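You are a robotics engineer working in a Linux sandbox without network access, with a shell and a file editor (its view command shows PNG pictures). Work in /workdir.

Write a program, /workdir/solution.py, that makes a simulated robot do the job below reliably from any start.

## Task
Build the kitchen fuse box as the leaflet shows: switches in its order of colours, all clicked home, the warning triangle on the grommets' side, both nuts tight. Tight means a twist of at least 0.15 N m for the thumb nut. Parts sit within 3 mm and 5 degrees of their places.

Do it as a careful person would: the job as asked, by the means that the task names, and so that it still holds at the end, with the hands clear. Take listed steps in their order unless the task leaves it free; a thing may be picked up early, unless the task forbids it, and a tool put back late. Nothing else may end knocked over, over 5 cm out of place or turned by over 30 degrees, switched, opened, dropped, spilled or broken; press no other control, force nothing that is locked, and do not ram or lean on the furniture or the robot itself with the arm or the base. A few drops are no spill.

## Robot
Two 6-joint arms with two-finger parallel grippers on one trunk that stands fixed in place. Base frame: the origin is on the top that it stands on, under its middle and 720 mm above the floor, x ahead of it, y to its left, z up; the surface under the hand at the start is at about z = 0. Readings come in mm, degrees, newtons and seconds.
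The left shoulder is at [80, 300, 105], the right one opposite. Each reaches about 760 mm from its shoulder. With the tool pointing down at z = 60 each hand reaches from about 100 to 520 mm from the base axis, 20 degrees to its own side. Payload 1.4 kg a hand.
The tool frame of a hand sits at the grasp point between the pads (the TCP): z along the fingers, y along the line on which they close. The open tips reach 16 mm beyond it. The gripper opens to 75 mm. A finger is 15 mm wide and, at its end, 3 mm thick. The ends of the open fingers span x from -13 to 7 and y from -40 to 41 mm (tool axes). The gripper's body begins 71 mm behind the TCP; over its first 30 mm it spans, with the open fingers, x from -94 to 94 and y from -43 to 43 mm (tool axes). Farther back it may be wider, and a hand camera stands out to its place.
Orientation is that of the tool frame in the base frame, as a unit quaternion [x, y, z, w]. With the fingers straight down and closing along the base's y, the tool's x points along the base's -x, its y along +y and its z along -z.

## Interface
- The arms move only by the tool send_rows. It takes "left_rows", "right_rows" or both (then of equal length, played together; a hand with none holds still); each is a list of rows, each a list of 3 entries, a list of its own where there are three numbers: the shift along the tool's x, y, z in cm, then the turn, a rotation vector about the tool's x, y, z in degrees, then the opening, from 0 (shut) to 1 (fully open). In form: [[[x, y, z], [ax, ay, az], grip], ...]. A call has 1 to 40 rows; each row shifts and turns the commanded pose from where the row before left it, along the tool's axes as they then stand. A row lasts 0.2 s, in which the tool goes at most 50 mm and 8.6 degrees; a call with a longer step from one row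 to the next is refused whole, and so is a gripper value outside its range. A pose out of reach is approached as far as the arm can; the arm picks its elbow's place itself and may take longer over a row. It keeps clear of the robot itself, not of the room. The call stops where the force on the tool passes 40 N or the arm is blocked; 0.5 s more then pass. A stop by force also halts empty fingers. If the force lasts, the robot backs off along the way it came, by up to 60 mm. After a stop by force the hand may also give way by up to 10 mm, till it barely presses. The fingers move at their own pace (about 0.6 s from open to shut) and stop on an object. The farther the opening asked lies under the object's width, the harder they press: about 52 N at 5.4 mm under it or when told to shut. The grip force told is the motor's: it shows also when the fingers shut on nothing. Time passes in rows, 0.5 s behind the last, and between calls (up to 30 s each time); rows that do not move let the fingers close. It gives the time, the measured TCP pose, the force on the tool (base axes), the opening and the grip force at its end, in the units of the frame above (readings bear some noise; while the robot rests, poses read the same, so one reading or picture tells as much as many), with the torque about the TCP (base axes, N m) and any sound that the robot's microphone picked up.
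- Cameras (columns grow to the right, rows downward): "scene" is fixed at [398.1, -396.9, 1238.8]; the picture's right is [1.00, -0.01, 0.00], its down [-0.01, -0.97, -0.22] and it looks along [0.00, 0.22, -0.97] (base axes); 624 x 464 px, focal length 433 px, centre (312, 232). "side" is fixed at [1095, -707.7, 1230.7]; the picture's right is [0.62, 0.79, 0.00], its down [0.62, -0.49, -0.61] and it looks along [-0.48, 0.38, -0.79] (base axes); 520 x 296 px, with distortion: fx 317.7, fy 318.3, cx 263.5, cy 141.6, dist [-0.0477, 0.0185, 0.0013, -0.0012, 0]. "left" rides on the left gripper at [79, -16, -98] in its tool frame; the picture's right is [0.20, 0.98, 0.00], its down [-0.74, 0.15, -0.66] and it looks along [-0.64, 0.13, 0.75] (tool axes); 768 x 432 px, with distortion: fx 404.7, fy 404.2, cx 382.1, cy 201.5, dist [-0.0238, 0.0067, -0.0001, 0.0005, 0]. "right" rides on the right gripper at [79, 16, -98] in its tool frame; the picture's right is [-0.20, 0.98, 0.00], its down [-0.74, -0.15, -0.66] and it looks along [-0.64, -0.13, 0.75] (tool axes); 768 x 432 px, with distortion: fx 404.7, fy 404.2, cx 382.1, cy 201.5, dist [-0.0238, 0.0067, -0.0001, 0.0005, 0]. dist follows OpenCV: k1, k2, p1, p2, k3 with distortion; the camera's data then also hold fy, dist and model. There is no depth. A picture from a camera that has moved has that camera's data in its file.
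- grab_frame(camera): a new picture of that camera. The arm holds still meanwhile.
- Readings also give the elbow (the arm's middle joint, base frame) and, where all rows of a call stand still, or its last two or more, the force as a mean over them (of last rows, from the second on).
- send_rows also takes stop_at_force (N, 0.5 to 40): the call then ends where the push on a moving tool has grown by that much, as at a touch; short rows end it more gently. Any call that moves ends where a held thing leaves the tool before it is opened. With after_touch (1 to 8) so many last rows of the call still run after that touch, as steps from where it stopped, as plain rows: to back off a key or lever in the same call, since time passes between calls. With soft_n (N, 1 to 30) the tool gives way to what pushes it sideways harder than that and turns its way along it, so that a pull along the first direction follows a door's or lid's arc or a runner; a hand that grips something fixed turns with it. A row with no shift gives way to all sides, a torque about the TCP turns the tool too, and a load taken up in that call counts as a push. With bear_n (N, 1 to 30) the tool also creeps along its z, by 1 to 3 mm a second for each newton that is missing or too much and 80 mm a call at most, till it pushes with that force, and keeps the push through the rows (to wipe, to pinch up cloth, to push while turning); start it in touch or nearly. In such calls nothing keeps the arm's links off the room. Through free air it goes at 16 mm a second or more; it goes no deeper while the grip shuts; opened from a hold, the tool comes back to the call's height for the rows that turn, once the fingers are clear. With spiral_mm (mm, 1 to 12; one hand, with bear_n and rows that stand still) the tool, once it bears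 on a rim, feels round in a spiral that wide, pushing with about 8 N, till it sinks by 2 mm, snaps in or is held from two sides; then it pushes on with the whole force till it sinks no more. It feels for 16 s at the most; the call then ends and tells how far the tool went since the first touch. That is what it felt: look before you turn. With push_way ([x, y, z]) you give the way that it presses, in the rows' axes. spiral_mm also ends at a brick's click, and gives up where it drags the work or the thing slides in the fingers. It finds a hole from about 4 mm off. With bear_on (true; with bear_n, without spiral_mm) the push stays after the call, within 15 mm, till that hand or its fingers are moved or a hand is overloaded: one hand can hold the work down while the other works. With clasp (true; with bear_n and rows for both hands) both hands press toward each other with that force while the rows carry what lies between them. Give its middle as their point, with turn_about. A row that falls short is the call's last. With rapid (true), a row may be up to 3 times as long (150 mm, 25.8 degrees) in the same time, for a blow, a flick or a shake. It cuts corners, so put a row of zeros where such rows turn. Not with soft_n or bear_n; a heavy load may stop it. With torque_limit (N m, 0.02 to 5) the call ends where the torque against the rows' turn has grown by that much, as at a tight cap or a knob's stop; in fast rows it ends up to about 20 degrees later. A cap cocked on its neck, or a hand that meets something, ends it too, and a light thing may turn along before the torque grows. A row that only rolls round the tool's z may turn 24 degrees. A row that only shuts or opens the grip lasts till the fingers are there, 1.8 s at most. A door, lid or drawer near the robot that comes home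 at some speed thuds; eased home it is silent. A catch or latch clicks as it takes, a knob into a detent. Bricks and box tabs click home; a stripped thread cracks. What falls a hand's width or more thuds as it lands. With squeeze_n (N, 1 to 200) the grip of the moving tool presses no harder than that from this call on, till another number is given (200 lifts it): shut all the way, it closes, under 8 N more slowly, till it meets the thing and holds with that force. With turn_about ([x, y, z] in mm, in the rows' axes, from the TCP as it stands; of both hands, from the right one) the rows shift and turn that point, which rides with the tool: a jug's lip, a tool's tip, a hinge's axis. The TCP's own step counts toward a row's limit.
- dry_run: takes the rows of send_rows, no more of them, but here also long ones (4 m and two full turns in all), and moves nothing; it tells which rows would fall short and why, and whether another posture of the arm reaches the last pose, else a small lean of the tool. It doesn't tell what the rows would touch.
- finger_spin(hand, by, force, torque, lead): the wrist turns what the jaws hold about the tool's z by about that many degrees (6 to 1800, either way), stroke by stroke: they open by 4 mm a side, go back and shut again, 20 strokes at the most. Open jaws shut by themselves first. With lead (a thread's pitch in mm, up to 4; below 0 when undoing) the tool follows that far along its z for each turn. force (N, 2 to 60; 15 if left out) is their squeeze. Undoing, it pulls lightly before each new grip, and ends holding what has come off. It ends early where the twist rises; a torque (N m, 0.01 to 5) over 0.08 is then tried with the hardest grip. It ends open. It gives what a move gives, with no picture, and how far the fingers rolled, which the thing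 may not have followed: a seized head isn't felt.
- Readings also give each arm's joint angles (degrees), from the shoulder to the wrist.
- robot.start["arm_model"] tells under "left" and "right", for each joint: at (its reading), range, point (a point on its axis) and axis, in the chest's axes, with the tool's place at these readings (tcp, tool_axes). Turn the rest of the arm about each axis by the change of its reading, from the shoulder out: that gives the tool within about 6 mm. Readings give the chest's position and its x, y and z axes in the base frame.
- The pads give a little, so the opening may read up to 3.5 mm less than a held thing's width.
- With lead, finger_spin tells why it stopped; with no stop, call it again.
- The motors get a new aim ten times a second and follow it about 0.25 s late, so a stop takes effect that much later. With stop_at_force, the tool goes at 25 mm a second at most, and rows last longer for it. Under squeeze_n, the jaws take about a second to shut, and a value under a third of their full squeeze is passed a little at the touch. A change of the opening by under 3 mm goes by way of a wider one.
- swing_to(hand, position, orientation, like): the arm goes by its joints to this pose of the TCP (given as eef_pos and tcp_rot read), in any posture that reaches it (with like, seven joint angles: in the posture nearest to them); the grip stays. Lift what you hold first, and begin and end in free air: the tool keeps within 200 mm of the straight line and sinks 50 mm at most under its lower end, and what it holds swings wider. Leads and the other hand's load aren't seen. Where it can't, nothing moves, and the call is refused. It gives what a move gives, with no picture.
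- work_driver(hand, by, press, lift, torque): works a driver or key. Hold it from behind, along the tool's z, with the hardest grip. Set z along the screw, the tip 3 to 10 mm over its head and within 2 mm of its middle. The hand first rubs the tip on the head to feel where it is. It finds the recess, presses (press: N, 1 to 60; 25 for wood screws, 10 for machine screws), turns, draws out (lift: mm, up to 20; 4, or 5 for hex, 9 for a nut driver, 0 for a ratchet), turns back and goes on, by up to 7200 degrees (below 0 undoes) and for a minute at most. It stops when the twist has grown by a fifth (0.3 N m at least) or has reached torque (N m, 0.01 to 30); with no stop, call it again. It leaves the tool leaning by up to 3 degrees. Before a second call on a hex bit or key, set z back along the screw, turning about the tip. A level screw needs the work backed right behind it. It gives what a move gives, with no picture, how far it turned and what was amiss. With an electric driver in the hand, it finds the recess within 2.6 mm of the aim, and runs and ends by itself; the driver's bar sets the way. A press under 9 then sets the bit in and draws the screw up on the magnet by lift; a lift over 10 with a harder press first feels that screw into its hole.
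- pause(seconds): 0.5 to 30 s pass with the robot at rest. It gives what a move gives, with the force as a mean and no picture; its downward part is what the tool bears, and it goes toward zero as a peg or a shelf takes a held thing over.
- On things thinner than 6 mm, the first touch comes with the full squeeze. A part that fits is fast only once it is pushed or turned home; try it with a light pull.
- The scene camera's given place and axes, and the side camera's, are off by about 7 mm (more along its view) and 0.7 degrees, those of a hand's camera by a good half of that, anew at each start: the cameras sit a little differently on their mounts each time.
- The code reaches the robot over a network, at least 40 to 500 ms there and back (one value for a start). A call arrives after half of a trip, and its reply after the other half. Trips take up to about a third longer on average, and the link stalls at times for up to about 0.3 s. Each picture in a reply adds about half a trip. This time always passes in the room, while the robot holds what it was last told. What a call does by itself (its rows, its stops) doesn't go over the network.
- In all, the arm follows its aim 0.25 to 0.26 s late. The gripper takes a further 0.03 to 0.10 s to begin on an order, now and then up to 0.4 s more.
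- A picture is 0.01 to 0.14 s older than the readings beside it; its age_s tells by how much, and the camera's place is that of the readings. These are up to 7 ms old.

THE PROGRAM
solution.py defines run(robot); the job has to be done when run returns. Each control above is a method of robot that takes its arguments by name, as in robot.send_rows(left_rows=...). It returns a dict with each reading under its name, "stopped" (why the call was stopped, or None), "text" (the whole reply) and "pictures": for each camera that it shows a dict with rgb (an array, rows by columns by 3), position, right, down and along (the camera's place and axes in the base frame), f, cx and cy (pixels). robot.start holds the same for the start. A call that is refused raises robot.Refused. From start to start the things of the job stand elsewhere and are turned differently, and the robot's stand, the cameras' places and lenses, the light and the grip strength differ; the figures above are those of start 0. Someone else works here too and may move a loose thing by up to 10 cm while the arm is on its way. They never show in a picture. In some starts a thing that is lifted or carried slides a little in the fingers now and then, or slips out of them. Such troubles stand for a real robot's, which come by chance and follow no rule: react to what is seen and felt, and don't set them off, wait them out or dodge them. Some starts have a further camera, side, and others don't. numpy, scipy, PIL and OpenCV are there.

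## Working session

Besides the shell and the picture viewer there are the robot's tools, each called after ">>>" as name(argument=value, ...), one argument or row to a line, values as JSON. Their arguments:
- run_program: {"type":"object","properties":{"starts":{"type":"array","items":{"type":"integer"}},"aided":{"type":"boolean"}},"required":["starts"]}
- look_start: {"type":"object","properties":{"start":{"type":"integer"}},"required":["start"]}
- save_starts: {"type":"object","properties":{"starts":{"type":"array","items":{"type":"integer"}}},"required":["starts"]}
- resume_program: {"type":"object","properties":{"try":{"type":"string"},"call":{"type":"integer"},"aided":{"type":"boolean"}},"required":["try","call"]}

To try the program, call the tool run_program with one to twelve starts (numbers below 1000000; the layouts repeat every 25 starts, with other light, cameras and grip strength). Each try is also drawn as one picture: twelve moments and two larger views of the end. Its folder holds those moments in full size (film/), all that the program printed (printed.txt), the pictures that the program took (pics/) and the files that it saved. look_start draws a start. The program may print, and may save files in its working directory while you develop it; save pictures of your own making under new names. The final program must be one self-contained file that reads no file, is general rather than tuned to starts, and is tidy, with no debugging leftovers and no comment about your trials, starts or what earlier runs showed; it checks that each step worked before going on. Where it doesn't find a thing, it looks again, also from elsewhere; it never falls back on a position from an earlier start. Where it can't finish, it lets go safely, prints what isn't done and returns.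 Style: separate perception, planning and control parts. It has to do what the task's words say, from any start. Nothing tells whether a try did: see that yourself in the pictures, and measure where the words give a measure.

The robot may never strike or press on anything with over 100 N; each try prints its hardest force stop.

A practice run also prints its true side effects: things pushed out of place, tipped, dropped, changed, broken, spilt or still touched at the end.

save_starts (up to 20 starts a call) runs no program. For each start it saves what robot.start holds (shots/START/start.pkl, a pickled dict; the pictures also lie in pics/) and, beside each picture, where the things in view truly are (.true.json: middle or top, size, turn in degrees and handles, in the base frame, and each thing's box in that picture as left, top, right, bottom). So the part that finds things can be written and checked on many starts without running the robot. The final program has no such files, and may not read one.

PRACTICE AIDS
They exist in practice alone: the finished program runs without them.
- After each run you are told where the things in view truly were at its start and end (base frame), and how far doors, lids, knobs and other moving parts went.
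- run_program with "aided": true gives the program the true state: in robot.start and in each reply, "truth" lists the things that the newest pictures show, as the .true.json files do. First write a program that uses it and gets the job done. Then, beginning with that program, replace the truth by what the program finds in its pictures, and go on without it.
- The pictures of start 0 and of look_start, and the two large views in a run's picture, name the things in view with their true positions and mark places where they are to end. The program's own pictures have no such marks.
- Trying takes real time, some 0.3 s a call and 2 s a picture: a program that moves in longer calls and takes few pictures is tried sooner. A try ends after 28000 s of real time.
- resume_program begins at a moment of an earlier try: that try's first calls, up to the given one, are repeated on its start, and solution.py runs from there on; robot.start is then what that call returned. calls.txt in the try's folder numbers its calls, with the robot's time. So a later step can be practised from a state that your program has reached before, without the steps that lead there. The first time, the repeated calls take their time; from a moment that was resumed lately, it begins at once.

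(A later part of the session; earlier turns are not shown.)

View /workdir/view/a.png

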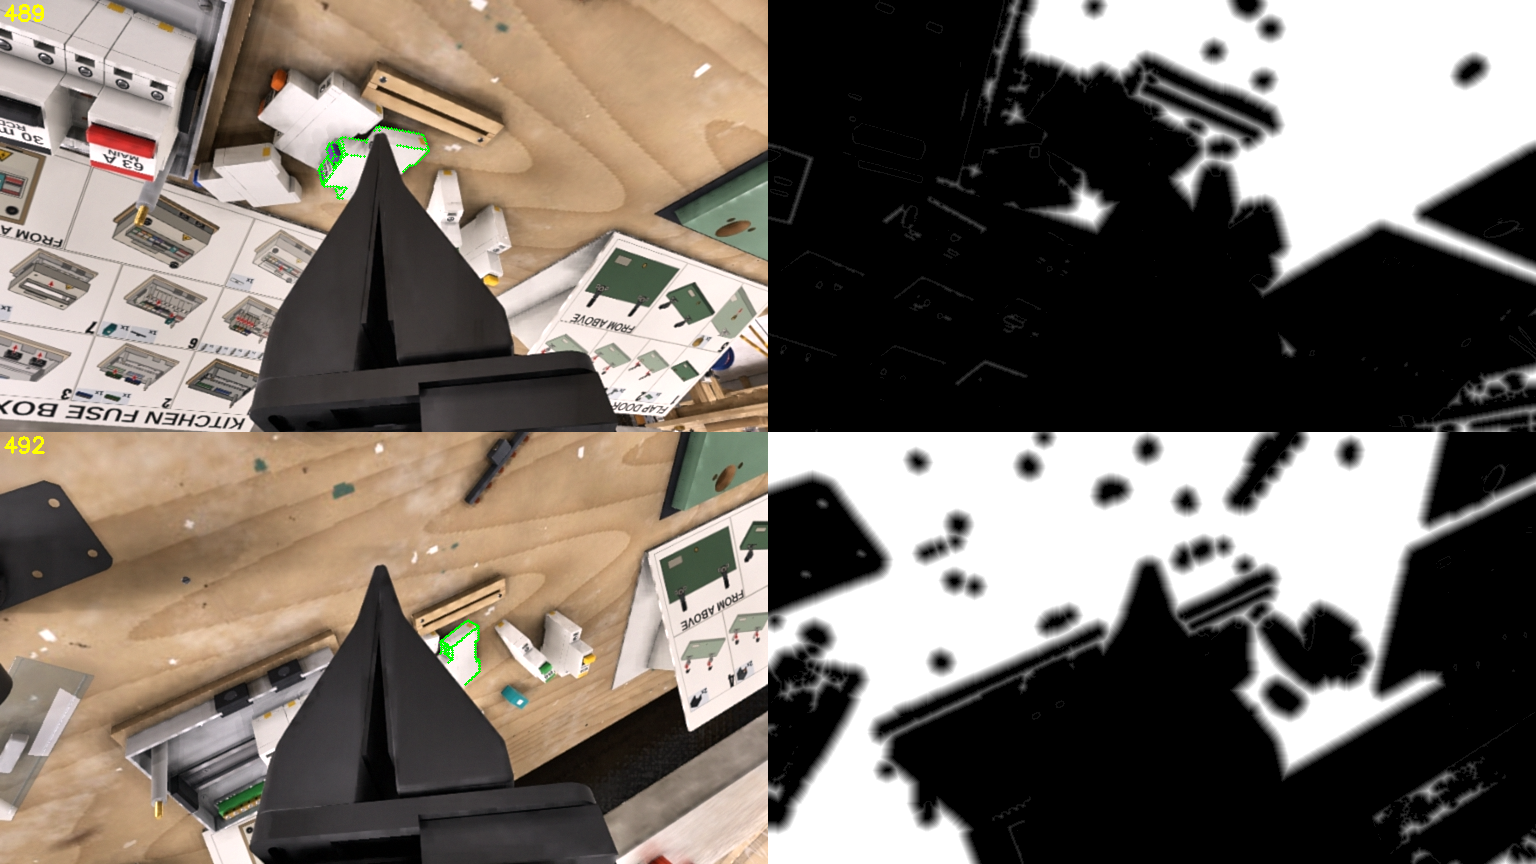

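```bash
cd /workdir; wc -l src/*.py; cat src/42_search.py
```

```text
    15 src/00_head.py
   234 src/10_geometry.py
    82 src/15_kinematics.py
   205 src/20_models.py
   204 src/25_kit.py
   301 src/30_views.py
   289 src/35_fitting.py
   194 src/40_world.py
   354 src/42_search.py
   170 src/45_space.py
    37 src/46_looking.py
   270 src/47_transfer.py
   169 src/50_arm.py
   328 src/60_skills.py
   224 src/70_job.py
  3076 total

# ======================================================================================================
# Perception: finding things
# ======================================================================================================

WORK_AREA = np.array([380, 680])
UNSURVEYED = Thing(Shape([block((-200, 900), both(1300), (0, 85), GREY),
                          prism('y', [(400, 85), (900, 85), (900, 190), (600, 190)], *both(1300), GREY)]), np.eye(4))


def rightness(view, shape, pose, screens):
    """How much better a shape suits a view at a pose than turned round."""
    return preference(view, Thing(shape, pose), Thing(shape, pose @ HALF_TURN), screens)


def best_fit(view, shape, candidates, screens, across):
    """The best good fit, and its pose, from candidate poses on the table; (NO_FIT, None) where there is none."""
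    def fitted(pose):
        fit = align(view, Thing(shape, pose), screens, on_table(pose, across, 5, across / 2, across / 4))
        return (fit, pose @ from_twist(fit.twist)) if fit.good else (NO_FIT, None)

    fit, pose = max(map(fitted, candidates), key=lambda result: result[0].score, default=(NO_FIT, None))
    return fitted(pose @ HALF_TURN) if fit.good and rightness(view, shape, pose, screens) < 0 else (fit, pose)


def find_box(view, screens, expected=None):
    """Where the fuse box's base is in a view, anywhere before the robot or about at an expected pose; None if it isn't."""
    if expected is None:
        centre, radius, yaws = np.array([330.0, 0]), (230, 420), range(0, 360, 10)
    else:
        centre, radius, yaws = expected[:2, 3], 90, yaw_of(expected) + np.arange(-15, 16, 5)
    shape = base_shape()
    found = template_search(view, shape, [turn('z', yaw) for yaw in yaws], centre, radius, screens)
    return best_fit(view, shape, [pose for _, pose in found], screens, 8 if expected is None else 16)[1]


def find_stands(view, box, screens):
    """The leaflet stands in a view; they face the robot."""
    stands, shape, headings = [], stand_shape(), [turn('z', yaw) for yaw in range(-110, -69, 5)]
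    for _ in range(2):
        found = [(score, Thing(shape, pose)) for y in (-600, 0, 600) for score, pose in
                 template_search(view, shape, headings, box[:2, 3] + [90, y], (130, 300), screens + stands, 1)]
        score, stand = max(found, key=lambda result: result[0])
        if score < 0.5:
            break
        stand.pose = stand.pose @ from_twist(align(view, stand, screens + stands, on_table(stand.pose, 12, 3)).twist)
        stands.append(stand)
    return stands


def shown_share(view, thing, screens):
    return in_sight(view, view.pose, screens, upper_points(thing)).mean()


def see_through(view, thing, margin=3):
    """Share of a thing's place in a view that shows the bare table for a margin around, though the thing should hide it."""
    offset = thing.middle - view.pose[:3, 3]
    if offset @ view.pose[:3, 2] < 0.5 * np.linalg.norm(offset):
        return 0.0
    grid = pixel_grid(view, thing, 900)
    _, colour, _, owner = cast([thing], view.pose[:3, 3], view.rays(grid))
    opaque = (owner == 0) & (colour[:, None] != [WOOD, PALE_WOOD, BROWN, GLASS, BRASS, NICKEL]).any(2).all(1)
    columns, rows = grid.reshape(-1, 2)[opaque].astype(int).T
    return float((view.bareness[rows, columns] > 1.2 + margin * view.focal[0] / np.linalg.norm(offset)).sum() / (opaque.sum() + 40))


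def overflow(view, thing, colour):
    """Share of a narrow band round a thing in a view that shows a colour, as it would if the thing were part of a larger one."""
    scale = view.focal[0] / np.linalg.norm(thing.middle - view.pose[:3, 3])
    body = painted(thing.shape, np.ones(len(thing.shape.solids)), np.zeros(3), view.project(apply(thing.pose, thing.shape.corners)), view.size)
    apart = cv2.distanceTransform((body < 0).astype(np.uint8), cv2.DIST_L2, 3) - 1
    tones = tone(view.rgb[(apart > 2 * scale) & (apart < 7 * scale)])
    return float((likeness(tones, colour) > np.maximum(likeness(tones, BROWN), 0.3)).sum() / (len(tones) + 1))


def remoteness(box, points):
    """About 0 for points within the working ground round the box, and 1 at its border."""
    return (((points - box.middle)[..., :2] / [400, 600]) ** 12).sum(-1)


class Sighting(Thing):
    """A kind of part that fits a view at a pose, flat or leaning, where its key colour shows at a pixel."""

    def __init__(self, kind, seed, score, pose, leaning=False):
        super().__init__(kind.shape, pose)
        self.kind, self.seed, self.score, self.leaning = kind, seed, score, leaning


class Review:
    """Checks the loose parts in a view, forgets those that are gone and looks for those that are missing.

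    A part that fits badly or is not proven yet has to compete with all that looks alike. A new part must not stand
    where one of the witnesses, which are earlier views, shows the bare table.
    """

    STEP = 3
    RANGE = 520
    LIKELY = 0.88

    def __init__(self, world, view, witnesses=()):
        self.world, self.view, self.witnesses, self.origin = world, view, list(witnesses), view.pose[:3, 3]
        self.confirmed, self.doubted = [], {}
        for part in sorted(world.loose(), key=self._distance):
            if part.kind.grasps or not part.sure:
                self._check(part)
        self.wanted = world.unsure(world.kinds) + [part.kind for part in self.doubted]
        if self.wanted:
            self._search()
        for part, score in self.doubted.items():
            part.proven |= score > 0
            part.score -= 0.2 * (score == 0 and shown_share(view, part, world.screens(part)) > 0.6)
            if part.score < self.LIKELY - 0.05:
                world.forget(part)
        self.confirmed = [part for part in self.confirmed if part in world.parts]

    def _distance(self, thing):
        return np.linalg.norm(thing.middle - self.origin)

    def _merit(self, kind, pose, fit, leaning=False):
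        """1 for a fit at its kind's par; less for a part that is leaning, lies far off or has toppled without a cause."""
        toppled = pose[2, 2] < 0.7 and not kind.holder and not self.world.spilled(pose[:3, 3])
        doubts = 0.15 * toppled + 0.05 * leaning + 0.3 * min(remoteness(self.world.box, pose[:3, 3]), 1.5)
        return 1 + fit.score - kind.par - doubts if fit.good else 0.0

    def _check(self, part):
        world, view = self.world, self.view
        share = shown_share(view, part, world.screens(part))
        if share < 0.2 or self._distance(part) > self.RANGE:
            return
        fit = world.track(view, part, part.slack(4, 5)) if share > 0.5 else world.refine(view, part)
        if rightness(view, part.shape, part.pose, world.screens(part)) < -0.15 if fit.good else see_through(view, part) > 0.2:
            return world.forget(part)
        if fit.good:
            self.confirmed.append(part)
        score = self._merit(part.kind, part.pose, fit, part.leaning)
        anew = not part.proven and unit(part.middle - self.origin) @ part.first_ray < 0.975
        if share > 0.6:
            part.score = max(part.score, score)
            part.proven |= anew and score > 1.25
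            if not fit.good or anew and not part.proven:
                self.doubted[part] = score

    def _search(self):
        view, size = self.view, self.view.size // self.STEP
        self.pixels = (np.stack(np.meshgrid(np.arange(size[0]), np.arange(size[1])), -1) + 0.5) * self.STEP - 0.5
        self.rays = view.rays(self.pixels)
        tones = tone(cv2.resize(view.rgb, tuple(size), interpolation=cv2.INTER_AREA))
        self.likes = {colour: likeness(tones, colour) for colour in PALETTE}
        self.best = np.max(list(self.likes.values()), 0)
        ground = view.on_level(self.pixels, 20).reshape(size[1], size[0], 3)
        distance = np.linalg.norm(ground - self.origin, axis=2)
        self.areas = (self.STEP * distance / view.focal[0]) ** 2
        self.open = (distance < self.RANGE + 60) & (np.abs(ground[..., :2] - self.world.box.pose[:2, 3]) < WORK_AREA + 50).all(2)
        self.spilled = self.open & self.world.spilled(ground)
        self._explain(self.world.things(*self.doubted) + view.arms)
        for family in ('bright', 'dark', 'pale'):
            if any(kind.family == family for kind in self.wanted):
                for sighting in self._sightings([kind for kind in self.world.kinds if kind.family == family]):
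                    self._adopt(sighting)
            self._explain([part for part, score in self.doubted.items() if part.kind.family == family and score])

    def _explain(self, things):
        covered = cast(things, self.origin, self.rays)[3].reshape(self.open.shape) >= 0
        self.open &= cv2.dilate(covered.astype(np.uint8), np.ones((3, 3))) == 0

    def _seeds(self, kind):
        """The middles of the unexplained patches that have the kind's key colour and a likely size, largest first.

        A holder has no such patch; it is screwed down square to the box, and its pattern is scanned for.
        """
        if not kind.grasps:
            headings = [turn('z', yaw_of(self.world.box.pose) + angle) for angle in (0, 90)]
            centre = self.view.on_level(self.view.size * [0.5, 0.4], 0)[0, :2]
            found = template_search(self.view, kind.shape, headings, centre, 220, self.world.screens(), 1)
            return [self.view.project(apply(pose, kind.key_point)) for score, pose in found if score > 0.27]
        like = self.likes[kind.key]
        count, labels = cv2.connectedComponents((self.open & (like > 0.45) & (like > 0.7 * self.best)).astype(np.uint8))
        areas = np.bincount(labels.ravel(), self.areas.ravel())
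        least = np.where(np.bincount(labels.ravel(), self.spilled.ravel()) > 0, 0.015, 0.12)
        likely = [label for label in range(1, count) if least[label] < areas[label] / kind.key_area < 5]
        return [self.pixels[labels == label].mean(0) for label in sorted(likely, key=lambda label: -areas[label])[:4]]

    def _rivals(self, seed):
        """The doubted parts that fit badly or would show at a pixel."""
        return [part for part, score in self.doubted.items() if not score or cast([part], self.origin, self.view.rays(seed))[3][0] == 0]

    def _best(self, kind, seed, fits, screens, leaning=False):
        """The best likely sighting from triples of a fit, its pose and the shape that was fitted; None if there is none."""
        sightings = []
        for fit, pose, shape in fits:
            score = self._merit(kind, pose, fit, leaning) if fit.good else 0
            if score > self.LIKELY and self._possible(Thing(kind.shape, pose if leaning else kind.laid(pose)), screens, 0.12 + max(score - 1, 0) / 2):
                sightings.append(Sighting(kind, seed, score - 0.8 * max(overflow(self.view, Thing(shape, pose), kind.key) - 0.1, 0), pose, leaning))
        return max((sighting for sighting in sightings if sighting.score > self.LIKELY), key=lambda sighting: sighting.score, default=None)

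    def _flat(self, kind, seed):
        """The best sighting at a pixel of a part that rests on the table."""
        screens, fits = self.world.screens(*self._rivals(seed)), []
        for rest, shape in zip(kind.rests, kind.guises):
            anchor, upright = apply(rest, kind.key_point), rest is kind.rests[0]
            poses = [turn('z', yaw) @ shift(*-anchor[:2]) @ rest for yaw in range(0, 360 // len(kind.twins) if upright else 360, 12)]
            found = template_search(self.view, shape, poses, self.view.on_level(seed, anchor[2])[0, :2], 24, screens, 2)
            poses = [pose for score, pose in found if score > 0.27 and self._possible(Thing(kind.shape, pose), screens, 0.25)]
            fits.append((*best_fit(self.view, shape, poses[:1 + (upright or bool(kind.holder))], screens, 4), shape))
        return self._best(kind, seed, fits, screens)

    def _leaning(self, kind, seed):
        """The best sighting at a pixel of a part that leans or lies on other things."""
        view, rivals, shape, poses, fits = self.view, self._rivals(seed), kind.shape, [], []
        centre, screens, space = view.on_level(seed, 30)[0, :2], self.world.screens(*rivals), Space(self.world.things(*rivals))
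        for rest in kind.leanings:
            anchor = apply(rest, kind.key_point)
            place = view.on_level(seed, anchor[2])[0, :2] - centre
            poses += [planar(*place, yaw) @ shift(*-anchor[:2]) @ rest for yaw in range(0, 360, 18)]
        for score, pose in template_search(view, shape, poses, centre, 20, screens, 7):
            if score > 0.4:
                nearer = np.array([shift(*unit(self.origin - pose[:3, 3]) * step) @ pose for step in range(0, 110, 4)])
                pose = nearer[np.argmax(space.clearance(nearer, skin_balls(shape)) > -4)]
                for distance, angle in ((4, 8), (3, 5)):
                    fit = align(view, Thing(shape, pose), screens, anyhow(shape, distance, angle))
                    pose = pose @ from_twist(fit.twist)
                fits += [(fit, pose, shape)] * bool(apply(pose, shape.corners)[:, 2].min() > -7)
        return self._best(kind, seed, fits, screens, True)

    def _possible(self, thing, screens, tolerance):
        return ((np.abs(thing.middle - self.world.box.middle)[:2] < WORK_AREA).all() and shown_share(self.view, thing, screens) > 0.45
                and see_through(self.view, thing) < tolerance and all(see_through(witness, thing, 4.5) < tolerance for witness in self.witnesses))

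    def _sightings(self, rivals):
        """Sightings of the wanted kinds among some rivals, and of the other rivals at the same places; the best first."""
        found = []
        for kind in sorted(rivals, key=lambda kind: kind not in self.wanted):
            seeds = self._seeds(kind)
            for seed in seeds:
                near = [other for other in found if np.linalg.norm(other.seed - seed) * self._distance(other) < 22 * self.view.focal[0]]
                if (near or kind in self.wanted) and not any(other.kind is kind and other.score > 1.1 for other in near):
                    found += filter(None, [self._flat(kind, seed)])
            for seed in [seed for seed in seeds if self.world.spilled(self.view.on_level(seed, 20)[0])][:2]:
                scores = [other.score for other in found if other.kind is kind] + [self.doubted.get(part, 0) for part in self.world.loose(kind)]
                if kind in self.wanted and kind.grasps and max(scores, default=0) < 1.08:
                    found += filter(None, [self._leaning(kind, seed)])
        return sorted(found, key=lambda sighting: -sighting.score)

    def _clashes(self, sighting, thing):
        """Whether a sighting and a thing cannot both be where they are; undisturbed parts keep out of each other's bounds."""
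        def enters(a, b):
            points = apply(inverse(b.pose) @ a.pose, a.shape.skin)
            return ((points > b.shape.low + 3.5) & (points < b.shape.high - 3.5)).all(1).any()

        if sighting.kind.holder and thing.shape is sighting.kind.holder.shape:
            return False
        if np.linalg.norm(sighting.middle - thing.middle) < 9:
            return True
        if thing in self.world.scenery:
            return thing.shape.distance(apply(inverse(thing.pose), [sighting.middle]))[0] < 0
        if self.world.spilled(sighting.middle):
            return max(overlap(sighting, thing), overlap(thing, sighting)) > 4.5 + 2 * sighting.leaning
        return enters(sighting, thing) or enters(thing, sighting)

    def _adopt(self, sighting):
        """Adds a part for a sighting, in the place of less likely ones if need be."""
        world, kind = self.world, sighting.kind
        losers = [part for part in self.doubted if self._clashes(sighting, part)]
        if any(self.doubted[part] > sighting.score - 0.06 for part in losers):
            return
        if any(self._clashes(sighting, thing) for thing in world.things(*self.doubted)):
            return
        if not world.missing([kind]) and not any(part.kind is kind for part in losers):
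            losers += sorted(world.loose(kind), key=lambda part: part.score)[:1]
            if not losers or losers[-1].kind is not kind or losers[-1].score > sighting.score - 0.06:
                return
        for part in losers:
            world.forget(part)
            self.doubted.pop(part, None)
        ray = unit(sighting.middle - self.origin)
        if kind.holder and sighting.pose[2, 2] > 0.9 and not sighting.leaning and world.missing([kind.holder]):
            world.add(kind.holder, kind.holder.laid(sighting.pose), 5, sighting.score, ray)
        if sighting.leaning:
            part = world.add(kind, sighting.pose, 5, sighting.score, ray, True)
        else:
            part = world.add(kind, kind.laid(sighting.pose), 10, sighting.score, ray)
        if not world.refine(self.view, part, sighting.pose).good:
            return world.forget(part)
        self._explain([part])


class Ground:
    """What a series of views has shown of the table, cell by cell."""

    PITCH = 10

    def __init__(self, world):
        self.world = world
        xs, ys = (middle + np.arange(-half, half + 1, self.PITCH) for middle, half in zip(world.box.middle, WORK_AREA))
        self.cells = np.stack(np.meshgrid(xs, ys, [0]), -1)[:, :, 0]
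        self.bare, self.pale = np.zeros((2,) + self.cells.shape[:2], bool)
        self.fenced = self._under([fence for fence in world.fences if fence is not UNSURVEYED])
        self.looks, self.views = 2.0 * self.fenced, {}

    def _under(self, things):
        covered = np.zeros(self.bare.shape, np.uint8)
        for thing in things:
            corners = (apply(thing.pose, thing.shape.corners) - self.cells[0, 0])[:, :2] / self.PITCH
            cv2.fillConvexPoly(covered, cv2.convexHull(np.rint(corners).astype(np.int32)), 1)
        return cv2.dilate(covered, np.ones((3, 3))) > 0

    def _hidden(self, things, origin, which):
        hidden = np.zeros(which.shape, bool)
        hidden[which] = cast(things, origin, unit(self.cells[which] - origin))[3] >= 0
        return hidden

    def take_in(self, view):
        origin, pixels = view.pose[:3, 3], view.project(self.cells)
        distance = np.linalg.norm(self.cells - origin, axis=2)
        shown = view.inside(pixels) & ((self.cells - origin) @ view.pose[:3, 2] > 0.3 * distance) & (origin[2] > 0.3 * distance)
        shown &= ~self._hidden(view.arms, origin, shown)
        self.bare |= shown & (cv2.remap(view.bareness, pixels.astype(np.float32), None, cv2.INTER_NEAREST) > 4 * view.focal[0] / distance)
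        self.pale |= shown & (likeness(tone(view.sample(pixels)), WHITE) > 0.6)
        self.looks += shown & (distance < Review.RANGE - 60)
        self.views[view] = shown

    def _foreign(self):
        """The cells at which something showed that is neither the table nor a known thing, and those under known things."""
        things = self.world.things()
        foreign, taken = np.zeros(self.bare.shape, bool), self._under(things)
        for view, shown in self.views.items():
            asked = shown & ~self.bare & ~taken & ~foreign
            foreign |= asked & ~self._hidden(things, view.pose[:3, 3], asked)
        return foreign, taken

    def next_target(self, near):
        """Points where a look is most likely to find something, with a liking for those close to a point."""
        foreign, taken = self._foreign()
        doubt = np.where(self.bare, 0.004, np.where(foreign, 1, 0.15)) * ~taken * 0.25 ** self.looks
        doubt = np.maximum(doubt, self._under([part for part in self.world.loose() if not part.sure]) * 0.5 ** self.looks)
        doubt += 4 * (foreign & self.world.spilled(self.cells)) * 0.7 ** self.looks * ~self.fenced
        doubt /= 1 + 10 * remoteness(self.world.box, self.cells)
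        chances = np.sqrt(cv2.GaussianBlur(doubt, (0, 0), 5)) / (1 + np.linalg.norm(self.cells - near, axis=2) / 400)
        around = np.linalg.norm(self.cells - self.cells.reshape(-1, 3)[chances.argmax()], axis=2)
        self.looks += 0.7 * (around < 80)
        weights = (doubt * np.exp(-(around / 110) ** 2)).ravel() + 1e-30
        return self.cells.reshape(-1, 3)[np.random.default_rng(0).choice(len(weights), 30, p=weights / weights.sum())] + [0, 0, 15]

    def fences(self):
        """Blocks over foreign things, high ones over pale things, and beyond the ground that was surveyed."""
        foreign = cv2.morphologyEx(self._foreign()[0].astype(np.uint8), cv2.MORPH_OPEN, np.ones((3, 3))) > 0
        tall = cv2.morphologyEx((foreign & self.pale).astype(np.uint8), cv2.MORPH_OPEN, np.ones((5, 5))) > 0
        blocks = [block((-200, 900), (side * WORK_AREA[1], side * 1300) + self.world.box.pose[1, [3, 3]], (0, 130), GREY) for side in (-1, 1)]
        for mask, height in ((foreign, 28), (tall, 150)):
            for column in range(0, mask.shape[1], 3):
                ends = np.flatnonzero(np.diff(np.r_[0, mask[:, column:column + 3].any(1), 0])).reshape(-1, 2)
                xs = self.cells[0, column, 0] + np.array([-0.5, 2.5]) * self.PITCH
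                blocks += [block(xs, self.cells[0, 0, 1] + (run - 0.5) * self.PITCH, (0, height), GREY) for run in ends]
        return [Thing(Shape([solid]), np.eye(4)) for solid in blocks]
```

```bash
cd /workdir; cat src/40_world.py; cat dev/l2.py
```

```text
# ======================================================================================================
# Perception: what is where
# ======================================================================================================


def on_table(pose, across, yaw, up=0.2, tilt=0.2):
    """Covariance for a thing that rests on the table at about a pose."""
    return covariance(spreads(across, up, tilt, yaw), inverse(pose) @ shift(*pose[:3, 3]))


def anyhow(shape, distance, angle):
    """Covariance for a thing that may be off its pose in all ways."""
    return covariance(spreads(distance, distance, angle, angle), shift(*shape.middle))


class Piece(Link):
    """A thing whose pose is estimated.

    A part of the kit has a kind and a score for how well it has fitted; it is proven once it has been confirmed
    along another ray than the first. A loose part lies flat on the table, or else it is leaning on other things.
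    """

    leaning = False

    def __init__(self, belief, shape, pose, spread, kind=None):
        super().__init__(belief, pose, spread)
        self.shape, self.kind, self.score, self.first_ray, self.proven = shape, kind, 0.0, None, False

    def slack(self, distance, angle):
        """Covariance for having been shifted and turned by about so much."""
        return anyhow(self.shape, distance, angle) if self.leaning else on_table(self.pose, distance, angle)

    def question(self):
        """Makes the part prove anew that it is there."""
        self.proven, self.first_ray = False, np.zeros(3)

    @property
    def middle(self):
        return apply(self.pose, self.shape.middle)

    @property
    def sure(self):
        return self.parent is not None or self.proven and self.score > 1


class World:
    """The estimates of the hands, the box, the parts and what else stands on the table.

    Fences stand for ground that has not been surveyed: they are kept clear of, but hide nothing.
    Spills are the places where parts have gone missing since the first survey; round them, parts may lie anyhow.
    """

    NOISE = np.diag(spreads(0.1, 0.1, 0.05, 0.05) ** 2)
    SLIP = np.r_[1, 0.15, 1, np.radians([0.5, 2.5, 0.5])]
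    SCATTER = 190

    def __init__(self, robot, kinds):
        self.robot, self.kinds, self.belief = robot, kinds, Belief()
        self.hands = [Hand(self.belief, robot.start, side) for side in ('left', 'right')]
        self.cameras, self.gains = {hand.side: hand.camera for hand in self.hands}, {}
        self.box, self.parts, self.scenery, self.fences, self.spills, self.surveyed = None, [], [], [], [], False
        plate = Shape([block(both(36), both(100), (0, 20), BLACK), cylinder((0, 0), 26, (20, 120), BLACK)])
        self.fixtures = [rod(np.zeros(3), np.array([0.0, 0, top]), radius) for top, radius in ((900, 21), (85, 40), (40, 53))]
        self.fixtures += [Thing(plate, shift(*hand.model.base)) for hand in self.hands]

    @property
    def landmarks(self):
        """The box, and what sits in it and is nearly as large."""
        return [self.box] + [part for part in self.parts if part.parent is self.box and part.shape.radius > 0.8 * self.box.shape.radius]

    def things(self, *left_out):
        pieces = [piece for piece in [self.box] + self.parts if piece is not None and piece not in left_out]
        return [Thing(piece.shape, piece.pose) for piece in pieces] + self.scenery + self.fixtures

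    def screens(self, *left_out):
        """All that may hide a thing from a hand's camera."""
        return [Thing(hand.shape, hand.pose) for hand in self.hands] + self.things(*left_out)

    def space(self, *left_out):
        return Space(self.things(*left_out) + self.fences)

    def view(self, name):
        """A new view from a camera; one that stands fixed is at first taken to be about where its picture says."""
        view = View(self.robot.grab_frame(camera=name)['pictures'][name], self.gains.get(name))
        if name not in self.cameras:
            self.cameras[name] = Link(self.belief, view.pose, spreads(7, 10, 0.7, 0.7))
        view.camera = self.cameras[name]
        view.arms = [part for hand in self.hands for part in hand.body]
        view.pose, self.gains[name] = view.camera.pose, view.gains
        return view

    def look(self, hand):
        """A new view from a hand's camera; the fingers in it tell how the camera sits."""
        view = self.view(hand.side)
        terms = carried([(hand.camera, np.eye(6))], inverse(hand.camera.local), -1)
        prior = self.belief.spread(terms) + 4 * self.NOISE
        held = [Thing(part.shape, part.pose) for part in self.parts if part.parent is hand]
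        fit = align(view, Thing(hand.shape, hand.pose), held, prior)
        if fit.good:
            self.belief.update(terms, prior, fit)
        view.pose = hand.camera.pose
        return view

    def _prior(self, view, piece):
        """The terms and the covariance of the twist by which a piece may show off its place; its distance shows only by its size."""
        terms = piece.terms() + carried(view.camera.terms(), inverse(view.pose) @ piece.pose, -1)
        depth = np.r_[(apply(inverse(piece.pose), view.pose[:3, 3]) - piece.shape.middle) * 0.22 / piece.shape.radius, 0, 0, 0]
        return terms, self.belief.spread(terms) + self.NOISE + np.outer(depth, depth)

    def refine(self, view, piece, guess=None):
        """Fits a piece to a view, beginning at a guessed pose if there is one, and takes the fit in if it is good."""
        terms, prior = self._prior(view, piece)
        twist = np.zeros(6) if guess is None else to_twist(inverse(piece.pose) @ guess)
        fit = align(view, Thing(piece.shape, piece.pose), self.screens(piece), prior, twist)
        if fit.good:
            self.belief.update(terms, prior, fit)
            view.pose = view.camera.pose
        return fit

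    def track(self, view, part, slack):
        """Refines a part that may have moved by a covariance; it is taken to have done so if that fits clearly better."""
        prior = self._prior(view, part)[1]
        near = align(view, Thing(part.shape, part.pose), self.screens(part), prior)
        if near.score < part.kind.par + 0.2:
            far = align(view, Thing(part.shape, part.pose), self.screens(part), prior + slack)
            if not near.good or far.score > near.score + 0.12:
                self.belief.loosen(part, slack)
        return self.refine(view, part)

    def add(self, kind, pose, doubt, score, ray, leaning=False):
        part = Piece(self.belief, kind.shape, pose, np.zeros(6), kind)
        part.score, part.first_ray, part.leaning = score, ray, leaning
        self.belief.loosen(part, part.slack(doubt, doubt))
        self.parts.append(part)
        return part

    def forget(self, part):
        self.spills += [part.middle] * self.surveyed
        self.parts.remove(part)
        self.belief.remove(part)

    def spilled(self, points):
        """Whether points lie round a spill."""
        return np.any([np.linalg.norm((points - spill)[..., :2], axis=-1) < self.SCATTER for spill in self.spills], 0)

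    def unsettle(self, point):
        """The parts round a point may have been knocked about."""
        for part in self.loose():
            if part.kind.grasps and np.linalg.norm((part.middle - point)[:2]) < self.SCATTER:
                part.question()
                part.score = min(part.score, 1.0)

    def lift_fences(self):
        """Takes away the fences in which parts have turned out to lie."""
        parts = [part for part in self.loose() if part.sure]
        self.fences = [fence for fence in self.fences if all(overlap(part, fence) < 6 for part in parts)]

    def loose(self, kind=None):
        """The parts that are neither held nor in their seats, of one kind or of all."""
        return [part for part in self.parts if part.parent is None and kind in (None, part.kind)]

    def missing(self, kinds):
        return [kind for kind in kinds if sum(part.kind is kind for part in self.parts) < kind.count]

    def unsure(self, kinds):
        return [kind for kind in kinds if sum(part.kind is kind and part.sure for part in self.parts) < kind.count]

    def attach(self, part, hand, grasp):
        """The fingers have shut on a part, which centres it and turns it square between them."""
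        miss = to_twist(inverse(part.pose @ grasp.pose) @ hand.pose) * [1, 0, 1, 0, 1, 0]
        part.parent, part.local = hand, inverse(grasp.pose @ from_twist(miss))
        self.belief.reset(part, covariance(self.SLIP + [0, 0.2, 0, 0.005, 0, 0.005], inverse(part.local) @ shift(*PAD)))

    def track_held(self, view, part):
        """Refines a held part, which may have slid in the fingers."""
        slip = covariance(self.SLIP, inverse(part.local) @ shift(*PAD))
        self.belief.loosen(part, slip)
        return self.track(view, part, 16 * slip)

    def put_down(self, part):
        """A held part now rests on the table, in the way that is nearest to its pose."""
        part.local, part.parent, part.leaning = part.kind.laid(part.pose), None, False
        self.belief.reset(part, on_table(part.local, 3, 4))

    def take_out(self, part):
        """A part in the box is no longer counted as sitting in its seat."""
        part.local, part.parent, part.leaning = part.pose, None, True
        self.belief.reset(part, spreads(2, 2, 3, 3))

    def put_in(self, part):
        """A held part now sits in the box."""
        part.parent, part.local = self.box, inverse(self.box.pose) @ part.pose
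        self.belief.reset(part, spreads(1.2, 1.2, 1, 1))
"""l2.py RUN SEAT FIRST LAST NAME X Y : review replay after a drop"""
exec(open('/workdir/dev/vw.py').read())
run,seat,first,last=sys.argv[1],int(sys.argv[2]),int(sys.argv[3]),int(sys.argv[4]); name=sys.argv[5]; at=np.array([float(sys.argv[6]),float(sys.argv[7]),100]); W=[]; install(); done=0
for job,v in ckviews(run,seat,first,last):
    w=job.world
    if not done:
        p=[p for p in w.parts if p.kind.name.startswith(name)][0]; w.forget(p); w.spills=[at]; w.unsettle(at); done=1
    if v.hand:
        t0=time.time(); Review(w,v,W); print(v.n,f'{time.time()-t0:.1f}s unsure',[k.name for k in w.unsure(w.kinds)],flush=True)
        if not w.unsure(job.kinds): break
    W.append(v)
for p in w.loose():
    if w.spilled(p.middle): print('  PART',nm(p),p.middle.round(),f'{p.score:.2f}',p.proven,p.leaning,p.pose[2,:3],vs_truth(p))
dump(job,f'/tmp/{run}.bin')
```

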